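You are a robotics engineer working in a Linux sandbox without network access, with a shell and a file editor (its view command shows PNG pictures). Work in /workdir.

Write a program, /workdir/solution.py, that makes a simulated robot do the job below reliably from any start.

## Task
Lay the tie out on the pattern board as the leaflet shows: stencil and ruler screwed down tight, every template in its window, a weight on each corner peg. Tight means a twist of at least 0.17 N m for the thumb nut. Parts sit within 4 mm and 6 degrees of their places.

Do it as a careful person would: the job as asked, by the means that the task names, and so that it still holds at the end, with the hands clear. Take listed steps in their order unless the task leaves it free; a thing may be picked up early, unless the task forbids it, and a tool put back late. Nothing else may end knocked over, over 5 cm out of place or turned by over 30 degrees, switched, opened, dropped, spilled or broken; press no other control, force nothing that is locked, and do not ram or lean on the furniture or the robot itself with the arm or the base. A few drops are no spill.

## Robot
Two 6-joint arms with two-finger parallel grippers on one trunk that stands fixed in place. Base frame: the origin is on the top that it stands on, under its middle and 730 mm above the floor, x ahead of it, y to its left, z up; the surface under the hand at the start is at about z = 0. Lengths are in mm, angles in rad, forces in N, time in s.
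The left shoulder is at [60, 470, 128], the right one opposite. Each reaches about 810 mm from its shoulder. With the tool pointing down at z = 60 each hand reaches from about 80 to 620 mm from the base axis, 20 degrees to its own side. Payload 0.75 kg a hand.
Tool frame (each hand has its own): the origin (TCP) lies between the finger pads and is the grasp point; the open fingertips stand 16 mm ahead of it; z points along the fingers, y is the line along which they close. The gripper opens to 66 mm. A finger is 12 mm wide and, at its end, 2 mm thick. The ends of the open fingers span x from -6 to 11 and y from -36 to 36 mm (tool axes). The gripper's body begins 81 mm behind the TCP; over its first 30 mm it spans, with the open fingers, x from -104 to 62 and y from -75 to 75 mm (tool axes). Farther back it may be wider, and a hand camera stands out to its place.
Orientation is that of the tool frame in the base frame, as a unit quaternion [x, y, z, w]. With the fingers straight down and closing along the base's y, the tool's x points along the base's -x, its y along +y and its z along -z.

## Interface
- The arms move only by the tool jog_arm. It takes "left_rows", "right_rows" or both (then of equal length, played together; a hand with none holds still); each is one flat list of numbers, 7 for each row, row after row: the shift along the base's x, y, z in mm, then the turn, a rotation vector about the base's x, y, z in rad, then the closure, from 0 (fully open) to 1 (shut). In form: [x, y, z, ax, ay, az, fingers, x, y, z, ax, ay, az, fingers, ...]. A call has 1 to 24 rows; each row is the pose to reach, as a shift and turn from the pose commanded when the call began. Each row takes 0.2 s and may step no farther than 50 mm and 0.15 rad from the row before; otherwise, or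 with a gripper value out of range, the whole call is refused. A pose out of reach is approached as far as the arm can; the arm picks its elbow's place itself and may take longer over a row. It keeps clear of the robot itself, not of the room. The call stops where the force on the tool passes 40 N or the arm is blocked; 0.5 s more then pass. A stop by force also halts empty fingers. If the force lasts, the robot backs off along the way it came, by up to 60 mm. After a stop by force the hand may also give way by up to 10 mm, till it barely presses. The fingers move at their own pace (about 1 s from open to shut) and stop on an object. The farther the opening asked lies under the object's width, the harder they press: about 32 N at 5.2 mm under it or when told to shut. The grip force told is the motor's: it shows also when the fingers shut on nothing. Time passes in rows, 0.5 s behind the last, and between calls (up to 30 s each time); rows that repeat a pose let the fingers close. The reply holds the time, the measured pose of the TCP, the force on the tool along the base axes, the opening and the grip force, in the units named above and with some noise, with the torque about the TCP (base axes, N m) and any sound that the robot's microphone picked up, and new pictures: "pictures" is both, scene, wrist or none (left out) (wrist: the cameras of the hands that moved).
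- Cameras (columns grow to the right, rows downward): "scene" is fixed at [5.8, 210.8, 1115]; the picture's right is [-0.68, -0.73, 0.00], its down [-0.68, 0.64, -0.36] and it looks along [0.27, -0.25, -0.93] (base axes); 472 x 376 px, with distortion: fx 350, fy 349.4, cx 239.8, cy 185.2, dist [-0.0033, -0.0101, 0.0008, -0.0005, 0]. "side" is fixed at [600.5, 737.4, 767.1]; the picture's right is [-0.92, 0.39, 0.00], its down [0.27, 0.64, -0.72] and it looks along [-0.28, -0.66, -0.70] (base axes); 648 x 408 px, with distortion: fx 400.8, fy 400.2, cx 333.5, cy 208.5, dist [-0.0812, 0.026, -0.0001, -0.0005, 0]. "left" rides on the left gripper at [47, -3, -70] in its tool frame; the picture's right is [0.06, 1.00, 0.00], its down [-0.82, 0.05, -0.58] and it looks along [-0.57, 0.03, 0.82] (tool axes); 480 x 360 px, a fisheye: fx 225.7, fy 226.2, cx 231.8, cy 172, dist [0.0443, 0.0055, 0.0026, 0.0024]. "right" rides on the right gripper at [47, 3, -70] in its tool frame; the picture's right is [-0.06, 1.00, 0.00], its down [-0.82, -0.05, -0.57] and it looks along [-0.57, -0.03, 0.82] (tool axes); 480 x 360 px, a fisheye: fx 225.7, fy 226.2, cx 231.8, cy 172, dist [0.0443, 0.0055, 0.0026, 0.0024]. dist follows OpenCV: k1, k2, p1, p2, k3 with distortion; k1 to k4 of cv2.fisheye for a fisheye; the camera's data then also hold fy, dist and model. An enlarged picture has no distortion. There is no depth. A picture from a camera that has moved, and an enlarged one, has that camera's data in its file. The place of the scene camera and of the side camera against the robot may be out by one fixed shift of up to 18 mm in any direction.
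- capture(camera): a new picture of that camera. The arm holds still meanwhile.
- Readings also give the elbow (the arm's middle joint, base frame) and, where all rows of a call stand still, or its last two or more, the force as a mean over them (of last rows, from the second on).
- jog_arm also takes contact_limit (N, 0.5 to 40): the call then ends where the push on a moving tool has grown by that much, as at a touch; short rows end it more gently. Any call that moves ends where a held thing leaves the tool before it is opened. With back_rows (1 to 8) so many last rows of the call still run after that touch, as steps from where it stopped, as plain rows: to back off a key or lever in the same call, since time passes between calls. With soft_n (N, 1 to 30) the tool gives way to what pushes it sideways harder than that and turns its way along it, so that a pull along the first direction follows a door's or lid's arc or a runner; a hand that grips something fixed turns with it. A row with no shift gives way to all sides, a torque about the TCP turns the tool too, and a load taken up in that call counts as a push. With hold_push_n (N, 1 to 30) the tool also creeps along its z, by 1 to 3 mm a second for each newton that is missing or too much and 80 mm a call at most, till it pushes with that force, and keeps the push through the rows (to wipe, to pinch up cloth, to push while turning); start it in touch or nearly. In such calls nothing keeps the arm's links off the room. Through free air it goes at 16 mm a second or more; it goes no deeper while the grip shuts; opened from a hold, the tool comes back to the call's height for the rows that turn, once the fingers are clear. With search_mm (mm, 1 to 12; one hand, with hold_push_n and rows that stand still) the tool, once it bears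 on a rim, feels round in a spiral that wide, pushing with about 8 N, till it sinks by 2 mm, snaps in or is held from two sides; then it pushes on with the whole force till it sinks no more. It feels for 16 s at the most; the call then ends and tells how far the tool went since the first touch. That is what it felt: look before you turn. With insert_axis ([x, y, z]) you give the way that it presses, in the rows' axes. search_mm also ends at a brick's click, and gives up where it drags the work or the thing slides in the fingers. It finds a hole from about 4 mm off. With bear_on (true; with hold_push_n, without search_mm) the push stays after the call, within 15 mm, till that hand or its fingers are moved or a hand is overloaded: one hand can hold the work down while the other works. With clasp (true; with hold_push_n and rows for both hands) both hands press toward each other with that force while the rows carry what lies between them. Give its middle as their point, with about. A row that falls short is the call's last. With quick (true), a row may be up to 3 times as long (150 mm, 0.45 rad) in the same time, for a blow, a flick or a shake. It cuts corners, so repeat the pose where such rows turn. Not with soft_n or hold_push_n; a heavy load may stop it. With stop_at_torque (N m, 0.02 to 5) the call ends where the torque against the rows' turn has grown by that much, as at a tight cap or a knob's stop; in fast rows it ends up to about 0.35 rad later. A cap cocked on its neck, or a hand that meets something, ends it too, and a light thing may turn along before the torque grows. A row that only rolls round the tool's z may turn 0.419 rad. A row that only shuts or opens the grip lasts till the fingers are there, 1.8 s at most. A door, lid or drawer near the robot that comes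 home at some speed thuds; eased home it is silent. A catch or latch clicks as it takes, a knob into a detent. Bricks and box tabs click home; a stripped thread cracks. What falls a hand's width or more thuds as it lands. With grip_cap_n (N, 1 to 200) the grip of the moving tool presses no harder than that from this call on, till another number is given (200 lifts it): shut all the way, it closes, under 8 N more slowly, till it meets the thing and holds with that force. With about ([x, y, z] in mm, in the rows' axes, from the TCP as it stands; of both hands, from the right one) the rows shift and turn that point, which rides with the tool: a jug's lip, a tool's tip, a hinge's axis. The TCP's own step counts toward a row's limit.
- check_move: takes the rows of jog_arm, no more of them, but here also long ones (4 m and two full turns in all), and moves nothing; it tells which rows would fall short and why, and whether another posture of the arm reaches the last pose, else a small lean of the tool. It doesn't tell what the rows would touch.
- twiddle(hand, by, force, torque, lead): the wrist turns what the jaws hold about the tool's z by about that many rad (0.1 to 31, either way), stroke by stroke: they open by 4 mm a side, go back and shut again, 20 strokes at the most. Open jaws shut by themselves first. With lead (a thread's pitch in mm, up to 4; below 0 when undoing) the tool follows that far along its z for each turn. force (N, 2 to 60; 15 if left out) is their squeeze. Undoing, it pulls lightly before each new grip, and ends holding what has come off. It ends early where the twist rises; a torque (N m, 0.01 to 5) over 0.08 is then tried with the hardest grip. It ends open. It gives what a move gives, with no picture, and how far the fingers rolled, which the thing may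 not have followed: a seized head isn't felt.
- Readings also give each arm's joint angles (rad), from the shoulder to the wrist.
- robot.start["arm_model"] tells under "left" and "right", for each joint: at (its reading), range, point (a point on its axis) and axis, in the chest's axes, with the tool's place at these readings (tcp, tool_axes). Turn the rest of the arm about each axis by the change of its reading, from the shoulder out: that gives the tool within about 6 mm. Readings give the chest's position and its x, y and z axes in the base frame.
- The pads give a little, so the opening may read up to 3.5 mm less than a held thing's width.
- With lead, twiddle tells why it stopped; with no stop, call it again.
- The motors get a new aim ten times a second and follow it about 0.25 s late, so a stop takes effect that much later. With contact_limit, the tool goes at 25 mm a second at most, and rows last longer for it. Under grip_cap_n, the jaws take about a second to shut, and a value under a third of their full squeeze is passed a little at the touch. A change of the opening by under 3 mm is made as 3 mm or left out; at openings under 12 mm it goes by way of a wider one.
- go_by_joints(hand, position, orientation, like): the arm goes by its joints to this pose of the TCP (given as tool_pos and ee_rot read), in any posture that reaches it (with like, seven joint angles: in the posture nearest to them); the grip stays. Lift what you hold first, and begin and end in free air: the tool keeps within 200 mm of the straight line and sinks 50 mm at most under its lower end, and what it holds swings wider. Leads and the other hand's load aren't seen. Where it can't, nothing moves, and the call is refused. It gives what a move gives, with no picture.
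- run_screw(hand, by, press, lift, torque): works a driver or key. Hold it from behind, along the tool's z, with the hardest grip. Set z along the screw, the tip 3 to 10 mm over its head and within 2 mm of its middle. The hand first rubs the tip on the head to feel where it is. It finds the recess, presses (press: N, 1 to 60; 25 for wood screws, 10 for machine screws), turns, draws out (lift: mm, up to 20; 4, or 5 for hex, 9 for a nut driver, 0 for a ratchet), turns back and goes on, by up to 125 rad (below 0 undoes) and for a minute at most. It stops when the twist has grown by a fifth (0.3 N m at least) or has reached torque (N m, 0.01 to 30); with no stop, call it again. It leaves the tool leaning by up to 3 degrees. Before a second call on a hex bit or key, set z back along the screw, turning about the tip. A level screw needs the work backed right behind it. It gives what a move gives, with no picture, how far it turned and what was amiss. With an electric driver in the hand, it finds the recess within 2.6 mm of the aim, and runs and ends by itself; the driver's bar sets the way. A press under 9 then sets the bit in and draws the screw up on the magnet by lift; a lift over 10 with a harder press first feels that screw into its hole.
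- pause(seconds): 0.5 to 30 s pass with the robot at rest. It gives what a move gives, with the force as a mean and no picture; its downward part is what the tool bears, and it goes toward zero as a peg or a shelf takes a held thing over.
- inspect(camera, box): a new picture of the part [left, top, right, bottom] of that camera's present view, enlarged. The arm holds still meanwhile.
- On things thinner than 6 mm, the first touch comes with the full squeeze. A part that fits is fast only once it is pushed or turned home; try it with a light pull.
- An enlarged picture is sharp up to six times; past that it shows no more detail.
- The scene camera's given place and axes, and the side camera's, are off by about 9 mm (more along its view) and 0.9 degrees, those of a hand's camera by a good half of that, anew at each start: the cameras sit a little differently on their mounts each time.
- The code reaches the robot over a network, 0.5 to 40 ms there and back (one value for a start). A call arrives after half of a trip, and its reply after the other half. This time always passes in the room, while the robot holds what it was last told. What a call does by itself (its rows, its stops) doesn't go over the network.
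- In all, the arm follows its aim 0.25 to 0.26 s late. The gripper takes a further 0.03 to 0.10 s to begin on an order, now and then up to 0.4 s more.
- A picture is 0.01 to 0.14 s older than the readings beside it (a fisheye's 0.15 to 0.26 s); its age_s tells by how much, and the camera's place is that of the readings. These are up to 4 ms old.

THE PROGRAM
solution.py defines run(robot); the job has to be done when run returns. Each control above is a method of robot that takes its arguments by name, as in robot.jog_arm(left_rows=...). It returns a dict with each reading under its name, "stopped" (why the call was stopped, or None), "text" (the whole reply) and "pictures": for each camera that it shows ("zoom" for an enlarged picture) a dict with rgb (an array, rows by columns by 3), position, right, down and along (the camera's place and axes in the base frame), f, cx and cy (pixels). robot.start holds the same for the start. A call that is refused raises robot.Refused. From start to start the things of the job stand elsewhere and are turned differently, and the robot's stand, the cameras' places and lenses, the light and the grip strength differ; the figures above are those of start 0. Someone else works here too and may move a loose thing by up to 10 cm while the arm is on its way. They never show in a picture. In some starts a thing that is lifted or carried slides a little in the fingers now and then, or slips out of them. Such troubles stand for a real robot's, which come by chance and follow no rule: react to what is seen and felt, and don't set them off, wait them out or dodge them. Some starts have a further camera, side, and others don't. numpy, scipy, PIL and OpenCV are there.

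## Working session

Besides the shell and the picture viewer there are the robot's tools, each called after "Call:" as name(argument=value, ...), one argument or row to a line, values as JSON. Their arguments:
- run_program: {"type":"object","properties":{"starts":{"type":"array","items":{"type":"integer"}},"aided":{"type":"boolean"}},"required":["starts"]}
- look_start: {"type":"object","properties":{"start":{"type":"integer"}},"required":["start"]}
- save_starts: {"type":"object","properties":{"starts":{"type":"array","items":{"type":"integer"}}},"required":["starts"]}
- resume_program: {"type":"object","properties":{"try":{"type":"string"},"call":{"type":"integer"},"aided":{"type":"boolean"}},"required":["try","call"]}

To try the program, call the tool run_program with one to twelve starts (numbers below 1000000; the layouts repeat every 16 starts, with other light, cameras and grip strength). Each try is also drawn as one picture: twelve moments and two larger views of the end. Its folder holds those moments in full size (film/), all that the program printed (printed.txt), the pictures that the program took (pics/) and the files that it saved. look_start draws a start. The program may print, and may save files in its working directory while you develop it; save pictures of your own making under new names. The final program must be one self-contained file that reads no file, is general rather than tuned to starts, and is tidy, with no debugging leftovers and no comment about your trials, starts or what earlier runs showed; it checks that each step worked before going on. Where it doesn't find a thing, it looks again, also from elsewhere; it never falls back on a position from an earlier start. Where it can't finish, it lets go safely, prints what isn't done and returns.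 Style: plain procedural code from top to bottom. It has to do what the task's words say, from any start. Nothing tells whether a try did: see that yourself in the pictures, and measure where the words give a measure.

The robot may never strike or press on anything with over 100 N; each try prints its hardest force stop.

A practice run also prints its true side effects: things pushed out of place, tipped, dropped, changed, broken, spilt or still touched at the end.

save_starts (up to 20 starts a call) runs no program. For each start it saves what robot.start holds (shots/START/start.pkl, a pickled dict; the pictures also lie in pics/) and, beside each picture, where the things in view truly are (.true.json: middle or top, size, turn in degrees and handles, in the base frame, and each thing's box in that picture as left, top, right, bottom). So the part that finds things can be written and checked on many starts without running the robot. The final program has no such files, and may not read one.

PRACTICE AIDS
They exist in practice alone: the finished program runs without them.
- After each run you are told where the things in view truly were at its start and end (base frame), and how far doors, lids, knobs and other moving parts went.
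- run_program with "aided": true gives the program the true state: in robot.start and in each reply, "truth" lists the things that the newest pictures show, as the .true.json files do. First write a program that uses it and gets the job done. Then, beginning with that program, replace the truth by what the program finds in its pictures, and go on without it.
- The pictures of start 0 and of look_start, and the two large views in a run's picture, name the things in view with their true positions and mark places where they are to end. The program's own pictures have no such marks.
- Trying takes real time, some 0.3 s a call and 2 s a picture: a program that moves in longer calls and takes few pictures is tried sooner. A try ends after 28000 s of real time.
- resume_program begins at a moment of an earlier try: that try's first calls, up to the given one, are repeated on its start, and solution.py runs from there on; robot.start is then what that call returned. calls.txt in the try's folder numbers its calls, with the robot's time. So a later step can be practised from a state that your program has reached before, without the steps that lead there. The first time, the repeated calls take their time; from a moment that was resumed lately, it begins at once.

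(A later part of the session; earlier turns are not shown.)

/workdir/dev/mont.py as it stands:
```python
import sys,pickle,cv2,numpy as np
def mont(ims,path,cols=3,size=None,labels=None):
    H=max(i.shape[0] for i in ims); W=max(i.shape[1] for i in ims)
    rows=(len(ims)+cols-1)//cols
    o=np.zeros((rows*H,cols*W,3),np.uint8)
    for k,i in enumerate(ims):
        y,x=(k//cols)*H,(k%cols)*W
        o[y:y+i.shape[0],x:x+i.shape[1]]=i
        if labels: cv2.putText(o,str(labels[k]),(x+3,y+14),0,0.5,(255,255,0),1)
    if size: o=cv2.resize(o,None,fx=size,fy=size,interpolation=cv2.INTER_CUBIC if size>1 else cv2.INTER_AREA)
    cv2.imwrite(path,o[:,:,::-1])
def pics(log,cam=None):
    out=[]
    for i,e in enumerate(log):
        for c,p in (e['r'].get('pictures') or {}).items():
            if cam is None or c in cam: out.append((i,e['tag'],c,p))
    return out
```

View /workdir/v/a.png

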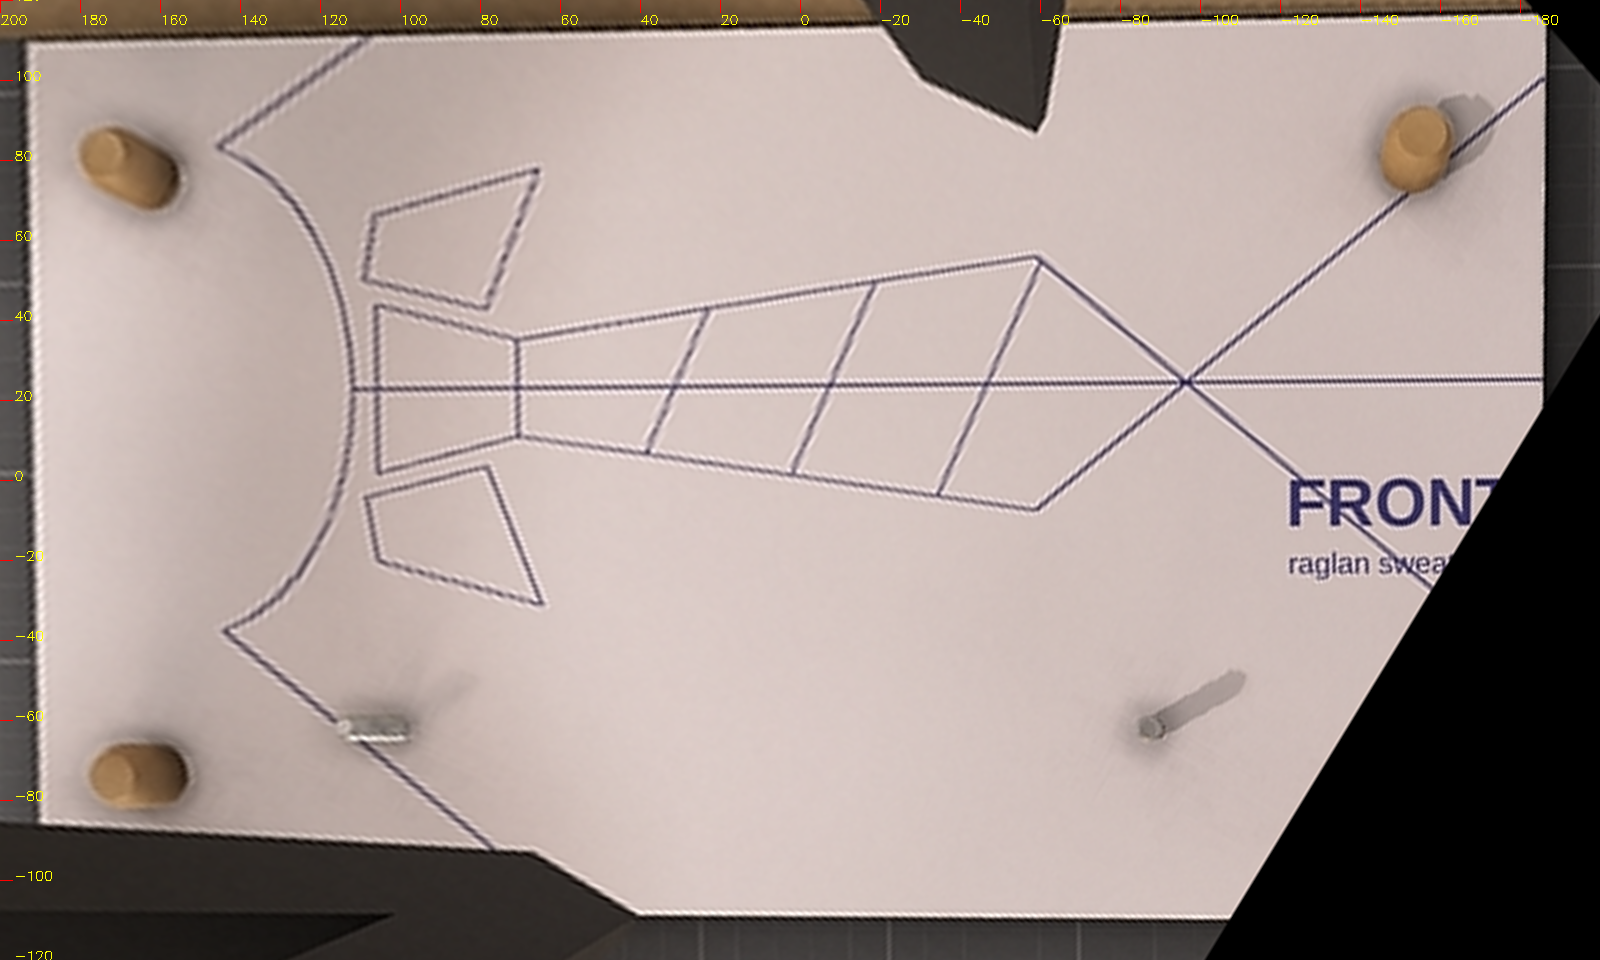

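```bash
cd /workdir; cat > dev/eng0.py <<'EOF'
# offline measuring engine
import numpy as np, cv2, pickle
from scipy.spatial.transform import Rotation as Rot
from scipy.optimize import least_squares
from scipy.ndimage import map_coordinates
def rv(v): return Rot.from_rotvec(v).as_matrix()
def rz(a): return rv([0,0,a])
def frame(R=np.eye(3),p=(0,0,0)):
    T=np.eye(4); T[:3,:3]=R; T[:3,3]=p; return T
inv=np.linalg.inv
def app(T,P): return np.asarray(P,float)@T[:3,:3].T+T[:3,3]
def cam_pose(p):
    M=np.array([p['right'],p['down'],p['along']],float).T
    u,s,vt=np.linalg.svd(M); return frame(u@vt,p['position'])
def tool_pose(st,h): return frame(Rot.from_quat(st[h+'_ee_rot']).as_matrix(),st[h+'_tool_pos'])
def project(p,C):
    x,y,z=C[...,0],C[...,1],C[...,2]
    m=p.get('model'); f=p['f']; fy=p.get('fy',f)
    if m=='fisheye':
        r=np.hypot(x,y)+1e-12; t=np.arctan2(r,z); k=p['dist']; t2=t*t
        s=t*(1+t2*(k[0]+t2*(k[1]+t2*(k[2]+t2*k[3]))))/r
        return np.stack([f*x*s+p['cx'],fy*y*s+p['cy']],-1)
    z=np.maximum(z,1e-3); a,b=x/z,y/z
    if m=='radial':
        k=p['dist']; r2=a*a+b*b; g=1+r2*(k[0]+r2*(k[1]+r2*k[4]))
        a,b=a*g+2*k[2]*a*b+k[3]*(r2+2*a*a),b*g+k[2]*(r2+2*b*b)+2*k[3]*a*b
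    return np.stack([f*a+p['cx'],fy*b+p['cy']],-1)
def unproject(p,uv):
    uv=np.asarray(uv,float); f=p['f']; fy=p.get('fy',f)
    a=(uv[...,0]-p['cx'])/f; b=(uv[...,1]-p['cy'])/fy
    if p.get('model')=='fisheye':
        r=np.hypot(a,b)+1e-12; t=r.copy(); k=p['dist']
        for _ in range(12): t2=t*t; t=r/(1+t2*(k[0]+t2*(k[1]+t2*(k[2]+t2*k[3]))))
        return np.stack([np.sin(t)*a/r,np.sin(t)*b/r,np.cos(t)],-1)
    d=np.stack([a,b,np.ones_like(a)],-1); return d/np.linalg.norm(d,axis=-1,keepdims=True)
def measure(p,uv,n,kind,reach,sig=0.8):
    g=cv2.GaussianBlur(p['rgb'].astype(np.float32),(0,0),sig)
    s=np.arange(-reach-3,reach+3.01,0.5); t=np.stack([-n[:,1],n[:,0]],-1)
    pr=0
    for o in(-1,0,1):
        q=(uv[:,None]+s[None,:,None]*n[:,None]+o*t[:,None]).astype(np.float32)
        pr=pr+cv2.remap(g,q[...,0],q[...,1],cv2.INTER_CUBIC,borderMode=cv2.BORDER_REPLICATE)/3
    gr=np.linalg.norm(pr[:,7:-5]-pr[:,5:-7],axis=-1)
    l=pr[...,:2].mean(-1); li=np.minimum(l[:,:-12],l[:,12:])-l[:,6:-6]
    li2=(l[:,2:-10]+l[:,10:-2])/2-l[:,6:-6]
    e=np.where(kind[:,None]==1,np.where(li>0,li2,0),gr); ss=s[6:-6]
    sc=e*np.exp(-0.5*(ss/(reach*0.8))**2); sc[:,0]=sc[:,-1]=0
    pk=np.zeros_like(e,bool); pk[:,1:-1]=(e[:,1:-1]>=e[:,2:])&(e[:,1:-1]>e[:,:-2])
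    k=np.clip(np.argmax(sc*pk,1),1,len(ss)-2); i=np.arange(len(k))
    a,b,c=e[i,k-1],e[i,k],e[i,k+1]
    d=ss[k]+0.5*np.clip(0.5*(a-c)/np.minimum(a-2*b+c,-1e-6),-1,1)
    H,W=g.shape[:2]
    ok=pk[i,k]&(b>4)&(uv[:,0]>4)&(uv[:,0]<W-5)&(uv[:,1]>4)&(uv[:,1]<H-5)
    return d,ok
def seg(a,b,n,m=0.08):
    a,b=np.array(a,float),np.array(b,float); t=np.linspace(m,1-m,n)[:,None]
    return a+(b-a)*t, np.tile((b-a)/np.linalg.norm(b-a),(n,1))
def normals(p,T,P,D):
    uv=project(p,app(T,P)); t=project(p,app(T,P+0.05*D))-uv; t/=np.linalg.norm(t,axis=1,keepdims=True)+1e-12
    return uv,np.stack([t[:,1],-t[:,0]],-1)
def dT(v): return frame(rv(v[3:]),v[:3])
def ba(views,Ts,model,x0,reaches=(12,8,5,3,2,2),free_pose=True,prior=3.0):
    # model(x,cam_in_obj)->P,D,kind,vis ; Ts: obj in cam
    x=np.array(x0,float); Ts=[T.copy() for T in Ts]; n=len(x)
    for it,reach in enumerate(reaches):
        M=[]
        for p,T in zip(views,Ts):
            c=inv(T)[:3,3]; P,D,K,V=model(x,c); uv,nn=normals(p,T,P,D); d,ok=measure(p,uv,nn,K,reach)
            ok&=V&(app(T,P)[:,2]>10)
            if 'mask' in p:
                q=np.clip(uv.round().astype(int),0,[p['mask'].shape[1]-1,p['mask'].shape[0]-1]); ok&=~p['mask'][q[:,1],q[:,0]]
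            M.append((c,ok,(uv+d[:,None]*nn)[ok],nn[ok]))
        def res(v):
            o=[]
            for i,(p,T,(c,ok,q,nn)) in enumerate(zip(views,Ts,M)):
                w=v[n+6*i:n+6*i+6]*[1,1,1,.01,.01,.01]
                o.append(((project(p,app(T@dT(w),model(v[:n],c)[0][ok]))-q)*nn).sum(1))
                o.append(v[n+6*i:n+6*i+6]*(0.01 if free_pose else 100))
            o.append((v[:n]-x0)/prior*(0.1 if it>=2 else 10))
            return np.concatenate(o)
        r=least_squares(res,np.r_[x,np.zeros(6*len(Ts))],loss='cauchy',f_scale=max(0.3,reach/8),max_nfev=12)
        x=r.x[:n]; Ts=[T@dT(r.x[n+6*i:n+6*i+6]*[1,1,1,.01,.01,.01]) for i,T in enumerate(Ts)]
    print('med res',np.median(np.abs(r.fun)),[m[1].sum() for m in M])
    return x,Ts
def draw(p,T,model,x,s=2):
    im=cv2.resize(p['rgb'],None,fx=s,fy=s,interpolation=cv2.INTER_CUBIC)
    P,D,K,V=model(x,inv(T)[:3,3]); uv=project(p,app(T,P))[V]
    for u in uv:
        if abs(u).max()<2000: cv2.circle(im,tuple(((u+.5)*s-.5).round().astype(int).tolist()),1,(255,0,0),-1)
    return im
class Acc:
    def __init__(s): s.P=[];s.D=[];s.K=[];s.V=[]
    def seg(s,a,b,n,k=0,v=True,m=0.1):
        P,D=seg(a,b,n,m); s.P.append(P); s.D.append(D); s.K+=[k]*n; s.V+=[bool(v)]*n
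    def circ(s,c,r,n,vis=None):
        a=np.arange(n)*2*np.pi/n; u=np.c_[np.cos(a),np.sin(a),0*a]
        s.P.append(np.array(c)+r*u); s.D.append(np.c_[-u[:,1],u[:,0],0*a]); s.K+=[0]*n; s.V+=[True]*n if vis is None else list(vis(u))
    def cyl(s,c,r,z0,z1,cam,n=6):
        d=cam[:2]-c; L=np.linalg.norm(d); a=np.arctan2(d[1],d[0]); b=np.arccos(min(r/max(L,1e-6),1))
        for sg in(-1,1):
            q=np.array(c)+r*np.array([np.cos(a+sg*b),np.sin(a+sg*b)]); s.seg([*q,z0],[*q,z1],n,0,L>0.35*(cam[2]-z0))
    def prism(s,poly,z0,z1,cam,n=10,hole=False,m=0.12):
        poly=np.array(poly,float); N=len(poly)
        area=np.sum(poly[:,0]*np.roll(poly[:,1],-1)-poly[:,1]*np.roll(poly[:,0],-1)); sg=np.sign(area)*(-1 if hole else 1)
        fr=[]
        for i in range(N):
            a,b=poly[i],poly[(i+1)%N]; nn=sg*np.array([b[1]-a[1],a[0]-b[0]]); nn/=np.linalg.norm(nn)
            v=cam-np.r_[(a+b)/2,z0]; fr.append(nn@v[:2]/np.linalg.norm(v))
        for i in range(N):
            a,b=poly[i],poly[(i+1)%N]
            s.seg([*a,z1],[*b,z1],n,0,fr[i]<-0.02 or fr[i]>0.3,m)
            s.seg([*a,z0],[*b,z0],n,0,fr[i]>0.3,m)
    def out(s): return np.vstack(s.P),np.vstack(s.D),np.array(s.K),np.array(s.V)
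EOF
cat > dev/g2.py <<'EOF'
import sys; sys.path.insert(0,'dev')
from mont import *; from eng0 import *
L=pickle.load(open('runs/005_start3/log.pkl','rb'))
names='X0 ky kw ny nw wy ww ty c1n c1f c2n c2f c3n a1 a2 b1 b2 c1 c2 d1 d2 sx sy1 sy2 px py pr ph pt pz sr'.split()
x0=[23,103,21,68,12,-61,31.5,-99, 35,20,-1,-21,-37, 27,106,43.5,103,54,62,20.5,75, -63,97,-91,77,157,8,16,5.5,13,3]
def model(x,cam):
    X0,ky,kw,ny,nw,wy,ww,ty,c1n,c1f,c2n,c2f,c3n,a1,a2,b1,b2,c1,c2,d1,d2,sx,sy1,sy2,px,py,pr,ph,pt,pz,sr=x
    A=Acc()
    def ln(a,b,n=12): A.seg([X0+a[0],a[1],0],[X0+b[0],b[1],0],n,1)
    w=lambda y: nw+(ww-nw)*(y-ny)/(wy-ny)
    for s in(-1,1):
        ln((s*kw,ky),(s*nw,ny)); ln((s*nw,ny),(s*ww,wy),30); ln((s*ww,wy),(0,ty))
        q=[(s*a1,a2),(s*b1,b2),(s*c1,c2),(s*d1,d2)]
        for i in range(4): ln(q[i],q[i-1],8)
    ln((-kw,ky),(kw,ky)); ln((-nw,ny),(nw,ny)); ln((0,100),(0,-180),40)
    for a,b in((c1n,c1f),(c2n,c2f),(c3n,wy)): ln((-w(a),a),(w(b),b))
    R=[(110,190),(-110,190),(-110,-190),(110,-190)]
    for i in range(4):
        a,b=np.array(R[i]),np.array(R[i-1]); mid=(a+b)/2; A.seg([*a,0],[*b,0],60,0,(cam[:2]-mid)@mid<0,m=0.02)
    for y in(sy1,sy2): A.cyl(np.array([sx,y]),sr,3,21,cam,10)
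    for a in(-1,1):
        for b in(-1,1):
            c=np.array([a*px,b*py]); A.cyl(c,pr,2,11,cam); d=(cam[:2]-c)/np.linalg.norm(cam[:2]-c)
            A.circ([*c,0],pr,24,lambda u:(u[:,:2]@d>0.3)&(np.linalg.norm(cam[:2]-c)>60))
            A.circ([*c,ph],pt,24)
    return A.out()
if __name__=='__main__':
    idx=[51,55,59,21,25,29]
    V=[L[i]['r']['pictures']['zoom'] for i in idx]
    for p in V: p['mask']=cv2.dilate(cv2.morphologyEx((p['rgb'].max(-1)<62).astype(np.uint8),cv2.MORPH_OPEN,np.ones((5,5))),np.ones((1,1)))>5
    B=frame(rz(-0.005),[394,-26,21])
    Ts=[]
    for p in V:
        # coarse search over camera rotation by line response
        g=p['rgb'][...,:2].mean(-1).astype(np.float32); li=np.clip(cv2.medianBlur(g.astype(np.uint8),7)-g,0,30)*(cv2.medianBlur(g.astype(np.uint8),7)>120)
        li=cv2.GaussianBlur(li,(0,0),2.5)
        T=inv(cam_pose(p))@B; P,D,K,Vv=model(x0,inv(T)[:3,3]); P=P[K==1]; best=(0,)
        for dz in(-12,-6,0,6,12):
         for c in np.arange(-.09,.091,.015):
          for a in np.arange(-.14,.141,.007):
            TT=[frame(rv([a,b,c]),[0,0,dz])@T for b in np.arange(-.14,.141,.007)]
            uv=project(p,np.array([app(t,P) for t in TT])).astype(np.float32); sc=cv2.remap(li,uv[...,0],uv[...,1],cv2.INTER_NEAREST).sum(1)
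            if sc.max()>best[0]: best=(sc.max(),TT[sc.argmax()])
        Ts.append(best[1])
    x,Ts=ba(V,Ts,model,x0,reaches=(14,10,8,6,4,3,2,2))
    print({n:round(v,2) for n,v in zip(names,x)})
    for p,T in zip(V,Ts):
        E=inv(cam_pose(p))@B@inv(T); print(np.round(E[:3,3],1),np.degrees(Rot.from_matrix(E[:3,:3]).as_rotvec()).round(2))
    mont([draw(p,T,model,x,1.3) for p,T in zip(V,Ts)],'v/a.png')
    pickle.dump((x,Ts),open('dev/g2.pkl','wb'))
EOF
time python3 dev/g2.py
```

```text
med res 0.07762667385246078 [np.int64(575), np.int64(329), np.int64(282), np.int64(515), np.int64(363), np.int64(341)]
{'X0': np.float64(22.2), 'ky': np.float64(100.05), 'kw': np.float64(21.08), 'ny': np.float64(63.96), 'nw': np.float64(12.03), 'wy': np.float64(-66.45), 'ww': np.float64(31.17), 'ty': np.float64(-103.41), 'c1n': np.float64(31.54), 'c1f': np.float64(15.47), 'c2n': np.float64(-5.17), 'c2f': np.float64(-26.35), 'c3n': np.float64(-42.59), 'a1': np.float64(27.18), 'a2': np.float64(103.07), 'b1': np.float64(43.22), 'b2': np.float64(100.08), 'c1': np.float64(54.21), 'c2': np.float64(58.18), 'd1': np.float64(19.56), 'd2': np.float64(72.01), 'sx': np.float64(-65.84), 'sy1': np.float64(216.01), 'sy2': np.float64(-91.0), 'px': np.float64(75.22), 'py': np.float64(158.3), 'pr': np.float64(7.89), 'ph': np.float64(14.45), 'pt': np.float64(5.54), 'pz': np.float64(13.0), 'sr': np.float64(-0.0)}
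[ 3.7 -3.3 -2.5] [-2.78  0.79  0.96]
[ 3.3 -2.3 -1.1] [-2.81  0.29  0.92]
[ 3.5 -6.3 -4.1] [-1.98  1.78  2.36]
[-2.1  1.9  1.5] [1.47 3.56 0.83]
[-4.3  6.  -3.8] [0.46 3.69 0.6 ]
[0.9 3.8 4.2] [-1.57  3.41  3.05]
real	0m43.875s
user	0m48.394s
sys	0m0.328s
```

View /workdir/v/a.png

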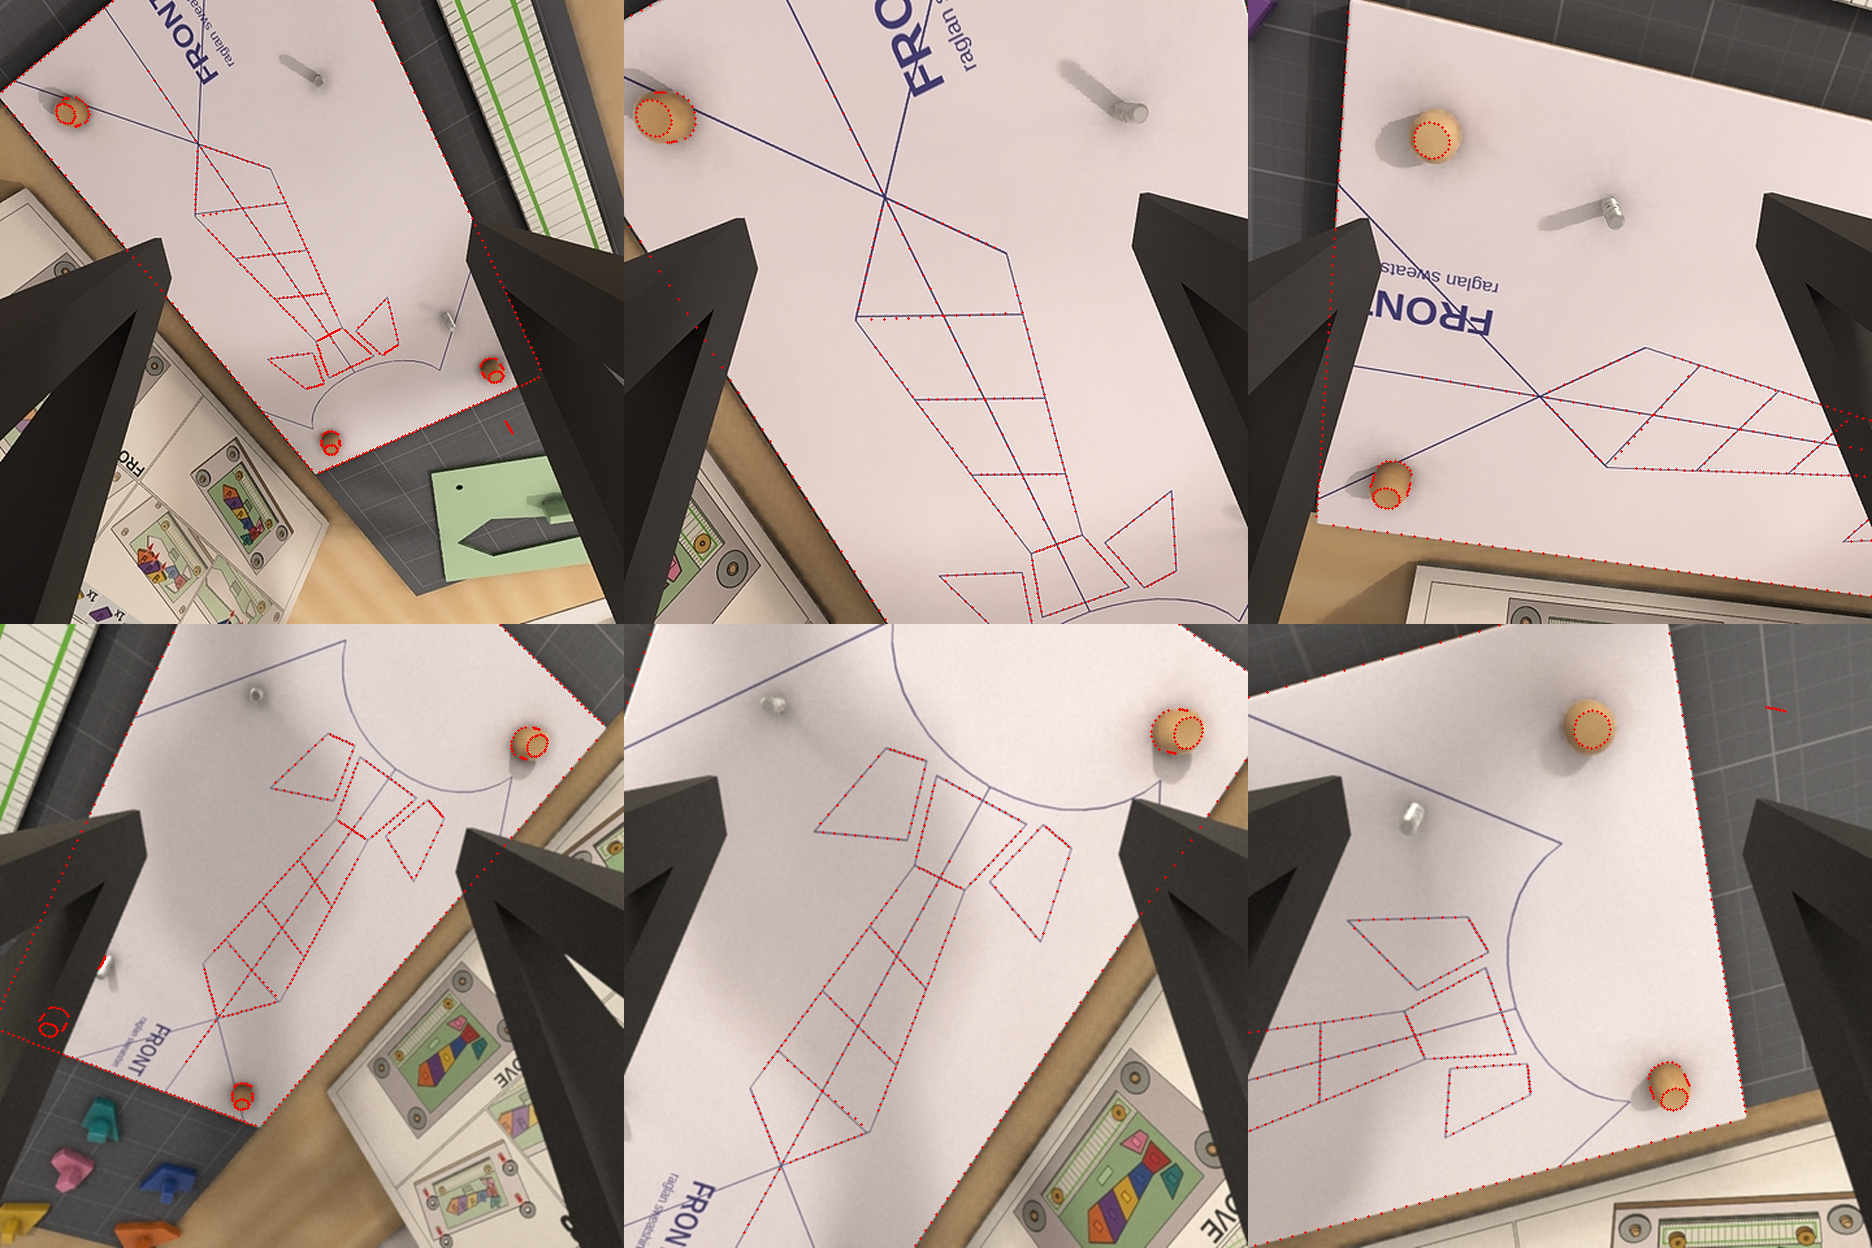

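```bash
cd /workdir; cat > dev/g3.py <<'EOF'
import sys; sys.path.insert(0,'dev')
from mont import *; from eng0 import *
import g2
L=pickle.load(open('runs/005_start3/log.pkl','rb'))
x,Ts=pickle.load(open('dev/g2.pkl','rb'))
idx=[51,55,59,21,25,29]; V=[L[i]['r']['pictures']['zoom'] for i in idx]
names='c3n c3f sx sy1 sy2 sr'.split()
def model(x,cam):
    c3n,c3f,sx,sy1,sy2,sr=x; A=Acc(); w=lambda y: 12.03+(31.17-12.03)*(y-63.96)/(-66.45-63.96)
    A.seg([22.2-w(c3n),c3n,0],[22.2+w(c3f),c3f,0],20,1)
    for y in(sy1,sy2): A.cyl(np.array([sx,y]),sr,3,21,cam,10)
    return A.out()
x,_=ba(V,Ts,model,[-42.6,-65,-65.5,94,-94,3],reaches=(4,4,3,3,2,2),free_pose=False); print(dict(zip(names,x.round(2))))
# stencil, in the board's axes; origin at the plate's middle, underside
names='X0 ky kw ny nw wy ww ty a1 a2 b1 b2 c1 c2 d1 d2 hx hy1 hy2 hr th kx kyy ka kb kh'.split()
x0=[22,100.5,21.6,64,12.6,-66,31.6,-103.8, 26.6,103.6,43.5,100.5,54.8,57.3,19,71.8, -65.5,94,-94,3.7,4,-22,0,6,16,24]
def model(x,cam):
    X0,ky,kw,ny,nw,wy,ww,ty,a1,a2,b1,b2,c1,c2,d1,d2,hx,hy1,hy2,hr,th,kx,kyy,ka,kb,kh=x
    A=Acc()
    A.prism([(88,120),(-88,120),(-88,-120),(88,-120)],0,th,cam,50,m=0.02)
    A.prism(np.array([(kw,ky),(nw,ny),(ww,wy),(0,ty),(-ww,wy),(-nw,ny),(-kw,ky)])+[X0,0],0,th,cam,14,True)
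    for s in(-1,1): A.prism(np.array([(s*a1,a2),(s*b1,b2),(s*c1,c2),(s*d1,d2)])+[X0,0],0,th,cam,8,True,m=.2)
    for y in(hy1,hy2): A.circ([hx,y,th],hr,20)
    A.prism(np.array([(ka,kb),(-ka,kb),(-ka,-kb),(ka,-kb)])+[kx,kyy],th,kh,cam,8)
    return A.out()
idx=[64,65,66,67,68,72]; V=[L[i]['r']['pictures']['zoom'] for i in idx]
def coarse(p,T,model,x0,fn,rng=.12):
    g=cv2.GaussianBlur(fn(p['rgb'].astype(np.float32)),(0,0),1.5); li=np.hypot(cv2.Sobel(g,5,1,0),cv2.Sobel(g,5,0,1)); li=cv2.GaussianBlur(np.minimum(li,np.percentile(li,98)),(0,0),2.)
    P,D,K,Vv=model(x0,inv(T)[:3,3]); P=P[Vv][::2]; best=(0,)
    st=3/p['f']
    for dz in(-12,-6,0,6,12):
      for c in np.arange(-.09,.091,.015):
        T1=frame(rv([0,0,c]),[0,0,dz])@T; C=app(T1,P)
        a,b=np.meshgrid(np.arange(-rng,rng,st),np.arange(-rng,rng,st)); Rs=Rot.from_rotvec(np.c_[a.ravel(),b.ravel(),0*a.ravel()]).as_matrix()
        uv=project(p,np.einsum('kij,nj->kni',Rs,C)).astype(np.float32); sc=cv2.remap(li,uv[...,0],uv[...,1],cv2.INTER_NEAREST).sum(1)
        if sc.max()>best[0]: best=(sc.max(),frame(Rs[sc.argmax()])@T1)
    return best[1]
if __name__=='__main__':
    S=frame(rz(np.radians(-19+90)),[330,355,9]); fn=lambda a:a[...,1]-(a[...,0]+a[...,2])/2
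    T0=coarse(V[0],inv(cam_pose(V[0]))@S,model,x0,fn); T1=coarse(V[5],inv(cam_pose(V[5]))@S,model,x0,fn)
    x,T=ba([V[0],V[5]],[T0,T1],model,x0,reaches=(10,8,6,4,3,2)); 
    x,Ts=ba(V,[T[0]]*5+[T[1]],model,x,reaches=(5,4,3,2,2)); print({n:float(round(v,2)) for n,v in zip(names,x)})
    mont([draw(p,T,model,x,1.3) for p,T in zip(V,Ts)],'v/a.png')
EOF
time python3 dev/g3.py
```

```text
med res 0.020122078468749 [np.int64(20), np.int64(20), np.int64(20), np.int64(23), np.int64(20), np.int64(7)]
{'c3n': np.float64(-41.88), 'c3f': np.float64(-68.36), 'sx': np.float64(-65.61), 'sy1': np.float64(210.28), 'sy2': np.float64(-95.71), 'sr': np.float64(1.53)}
med res 0.03259874793790961 [np.int64(336), np.int64(343)]
med res 0.04680442328420533 [np.int64(336), np.int64(105), np.int64(85), np.int64(123), np.int64(36), np.int64(344)]
{'X0': 22.02, 'ky': 100.01, 'kw': 21.11, 'ny': 64.03, 'nw': 12.08, 'wy': -65.9, 'ww': 31.06, 'ty': -103.03, 'a1': 26.96, 'a2': 103.01, 'b1': 43.07, 'b2': 100.01, 'c1': 54.01, 'c2': 57.9, 'd1': 19.33, 'd2': 71.88, 'hx': -62.94, 'hy1': 95.01, 'hy2': -94.87, 'hr': 3.4, 'th': 0.04, 'kx': -21.1, 'kyy': 0.37, 'ka': 5.71, 'kb': 16.12, 'kh': 18.89}/workdir/dev/eng0.py:99: RuntimeWarning: invalid value encountered in arccos
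  d=cam[:2]-c; L=np.linalg.norm(d); a=np.arctan2(d[1],d[0]); b=np.arccos(min(r/max(L,1e-6),1))

real	0m34.134s
user	0m42.958s
sys	0m0.812s
```

View /workdir/v/a.png

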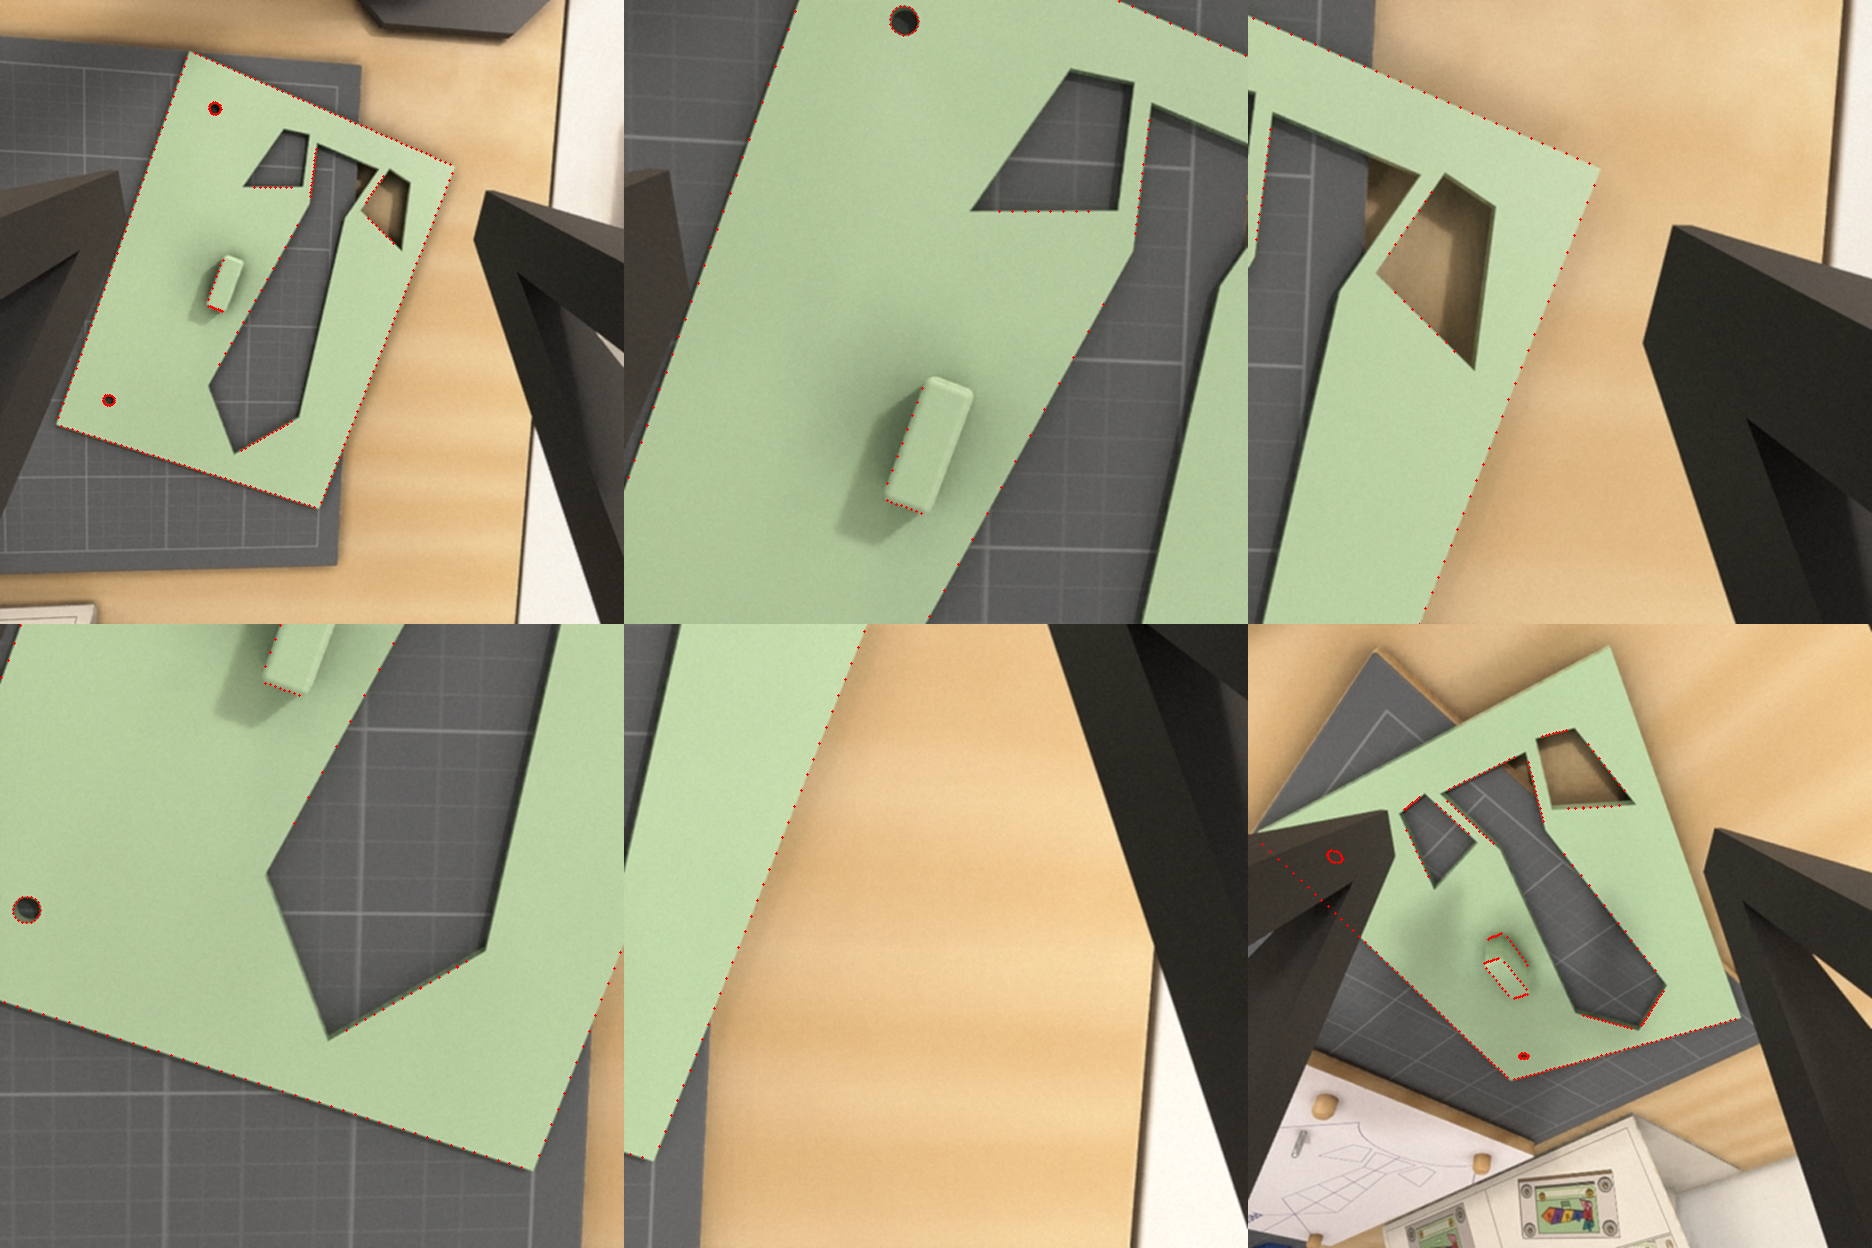

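```bash
cd /workdir; cat > dev/g4.py <<'EOF'
import sys; sys.path.insert(0,'dev')
from mont import *; from eng0 import *
L=pickle.load(open('runs/005_start3/log.pkl','rb'))
def clip(poly,n,d):
    o=[]
    for a,b in zip(poly,np.roll(poly,-1,0)):
        s,t=a@n-d,b@n-d
        if s<=0:o.append(a)
        if s*t<0:o.append(a+(b-a)*s/(s-t))
    return np.array(o)
blade=np.array([(12,64),(-12,64),(-31,-66),(0,-103),(31,-66.)]); n=np.array([.45,1])
def band(hi,lo): return clip(clip(blade,n,hi),-n,-lo)
col=np.array([(27,103),(19.3,71.9),(54,58),(43,100.)])
W={'knot':np.array([(21,100),(-21,100),(-12,64),(12,64.)]),'upper':band(200,24),'middle':band(24,-15),'lower':band(-15,-54),'tip':band(-54,-200),'teal':col,'pink':(col*[-1,1])[::-1]}
def inset(p,c):
    e=np.roll(p,-1,0)-p; nn=np.c_[e[:,1],-e[:,0]]/np.linalg.norm(e,axis=1)[:,None]; d=(nn*p).sum(1)-c
    return np.array([np.linalg.solve([nn[i-1],nn[i]],[d[i-1],d[i]]) for i in range(len(p))])
def centroid(p):
    q=np.roll(p,-1,0); c=p[:,0]*q[:,1]-p[:,1]*q[:,0]; return ((p+q)*c[:,None]).sum(0)/3/c.sum()
if __name__=='__main__':
  from g3 import coarse
  tr={'knot':(77,307,-359,2),'upper':(85,469,-330,-165),'middle':(93,369,-450,17),'lower':(101,307,-275,-100),'tip':(109,487,-428,170),'pink':(117,387,-353,-28),'teal':(125,387,-281,-75)}
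  ims=[]
  for k,(i,X,Y,yaw) in tr.items():
    w=W[k]; cen=centroid(w); mid=(w.max(0)+w.min(0))/2
    def model(x,cam):
        th,hx,hy,ha,hb,c,hh=x; A=Acc(); A.prism(inset(w,c)-cen,0,th,cam,14); A.prism(np.array([(ha,hb),(-ha,hb),(-ha,-hb),(ha,-hb)])+[hx,hy],th,hh,cam,8,m=.2); return A.out()
    x0=[6,0,0,7,5,.4,24]
    V=[L[j]['r']['pictures']['zoom'] for j in(i,i+4)]
    S=frame(rz(np.radians(yaw+90)),[X,Y,9])@frame(p=[*(cen-mid),0])
    fn=lambda a:a.max(-1)-a.min(-1)
    Ts=[coarse(p,inv(cam_pose(p))@S,model,x0,fn,0.13) for p in V]
    def m2(x,cam): return model(np.r_[x,.4,24],cam)
    x,Ts=ba(V,Ts,m2,x0[:5],reaches=(10,8,6,5,4,3,2,2))
    print(k,x.round(2),np.ptp(inset(w,.4),axis=0).round(2),cen.round(2),mid.round(2))
    ims+=[draw(p,T,m2,x,1)[80:400,80:400] for p,T in zip(V,Ts)]
  mont(ims,'v/a.png',5,1.2)
EOF
time python3 dev/g4.py 2>&1 | grep -v 'med res'
```

```text
/workdir/dev/eng0.py:99: RuntimeWarning: invalid value encountered in arccos
  d=cam[:2]-c; L=np.linalg.norm(d); a=np.arctan2(d[1],d[0]); b=np.arccos(min(r/max(L,1e-6),1))
{'c3n': np.float64(-41.88), 'c3f': np.float64(-68.36), 'sx': np.float64(-65.61), 'sy1': np.float64(210.28), 'sy2': np.float64(-95.71), 'sr': np.float64(1.53)}
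knot [ 7.27 -0.04 -0.07  6.05  4.27] [40.98 35.2 ] [ 0.   83.64] [ 0. 82.]
upper [8.05 0.13 0.93 6.51 4.84] [34.91 47.53] [ 1.43 42.22] [ 1.18 39.7 ]
middle [ 8.1   0.56 -0.8   7.26  4.89] [46.36 56.63] [1.38 2.99] [1.56 2.6 ]
lower [7.94 0.23 0.73 5.71 5.09] [57.58 61.29] [  1.73 -35.97] [  1.78 -36.24]
tip [ 7.11  0.03 -0.57  6.48  4.46] [59.75 60.14] [ -4.08 -70.58] [ -0.59 -72.33]
pink [ 7.43 -0.1   0.39  6.59  4.85] [33.64 43.87] [-36.2   80.91] [-36.65  80.5 ]
teal [7.27 0.1  0.15 6.12 4.32] [33.64 43.87] [36.2  80.91] [36.65 80.5 ]
real	0m43.510s
user	0m42.401s
sys	0m4.080s
```

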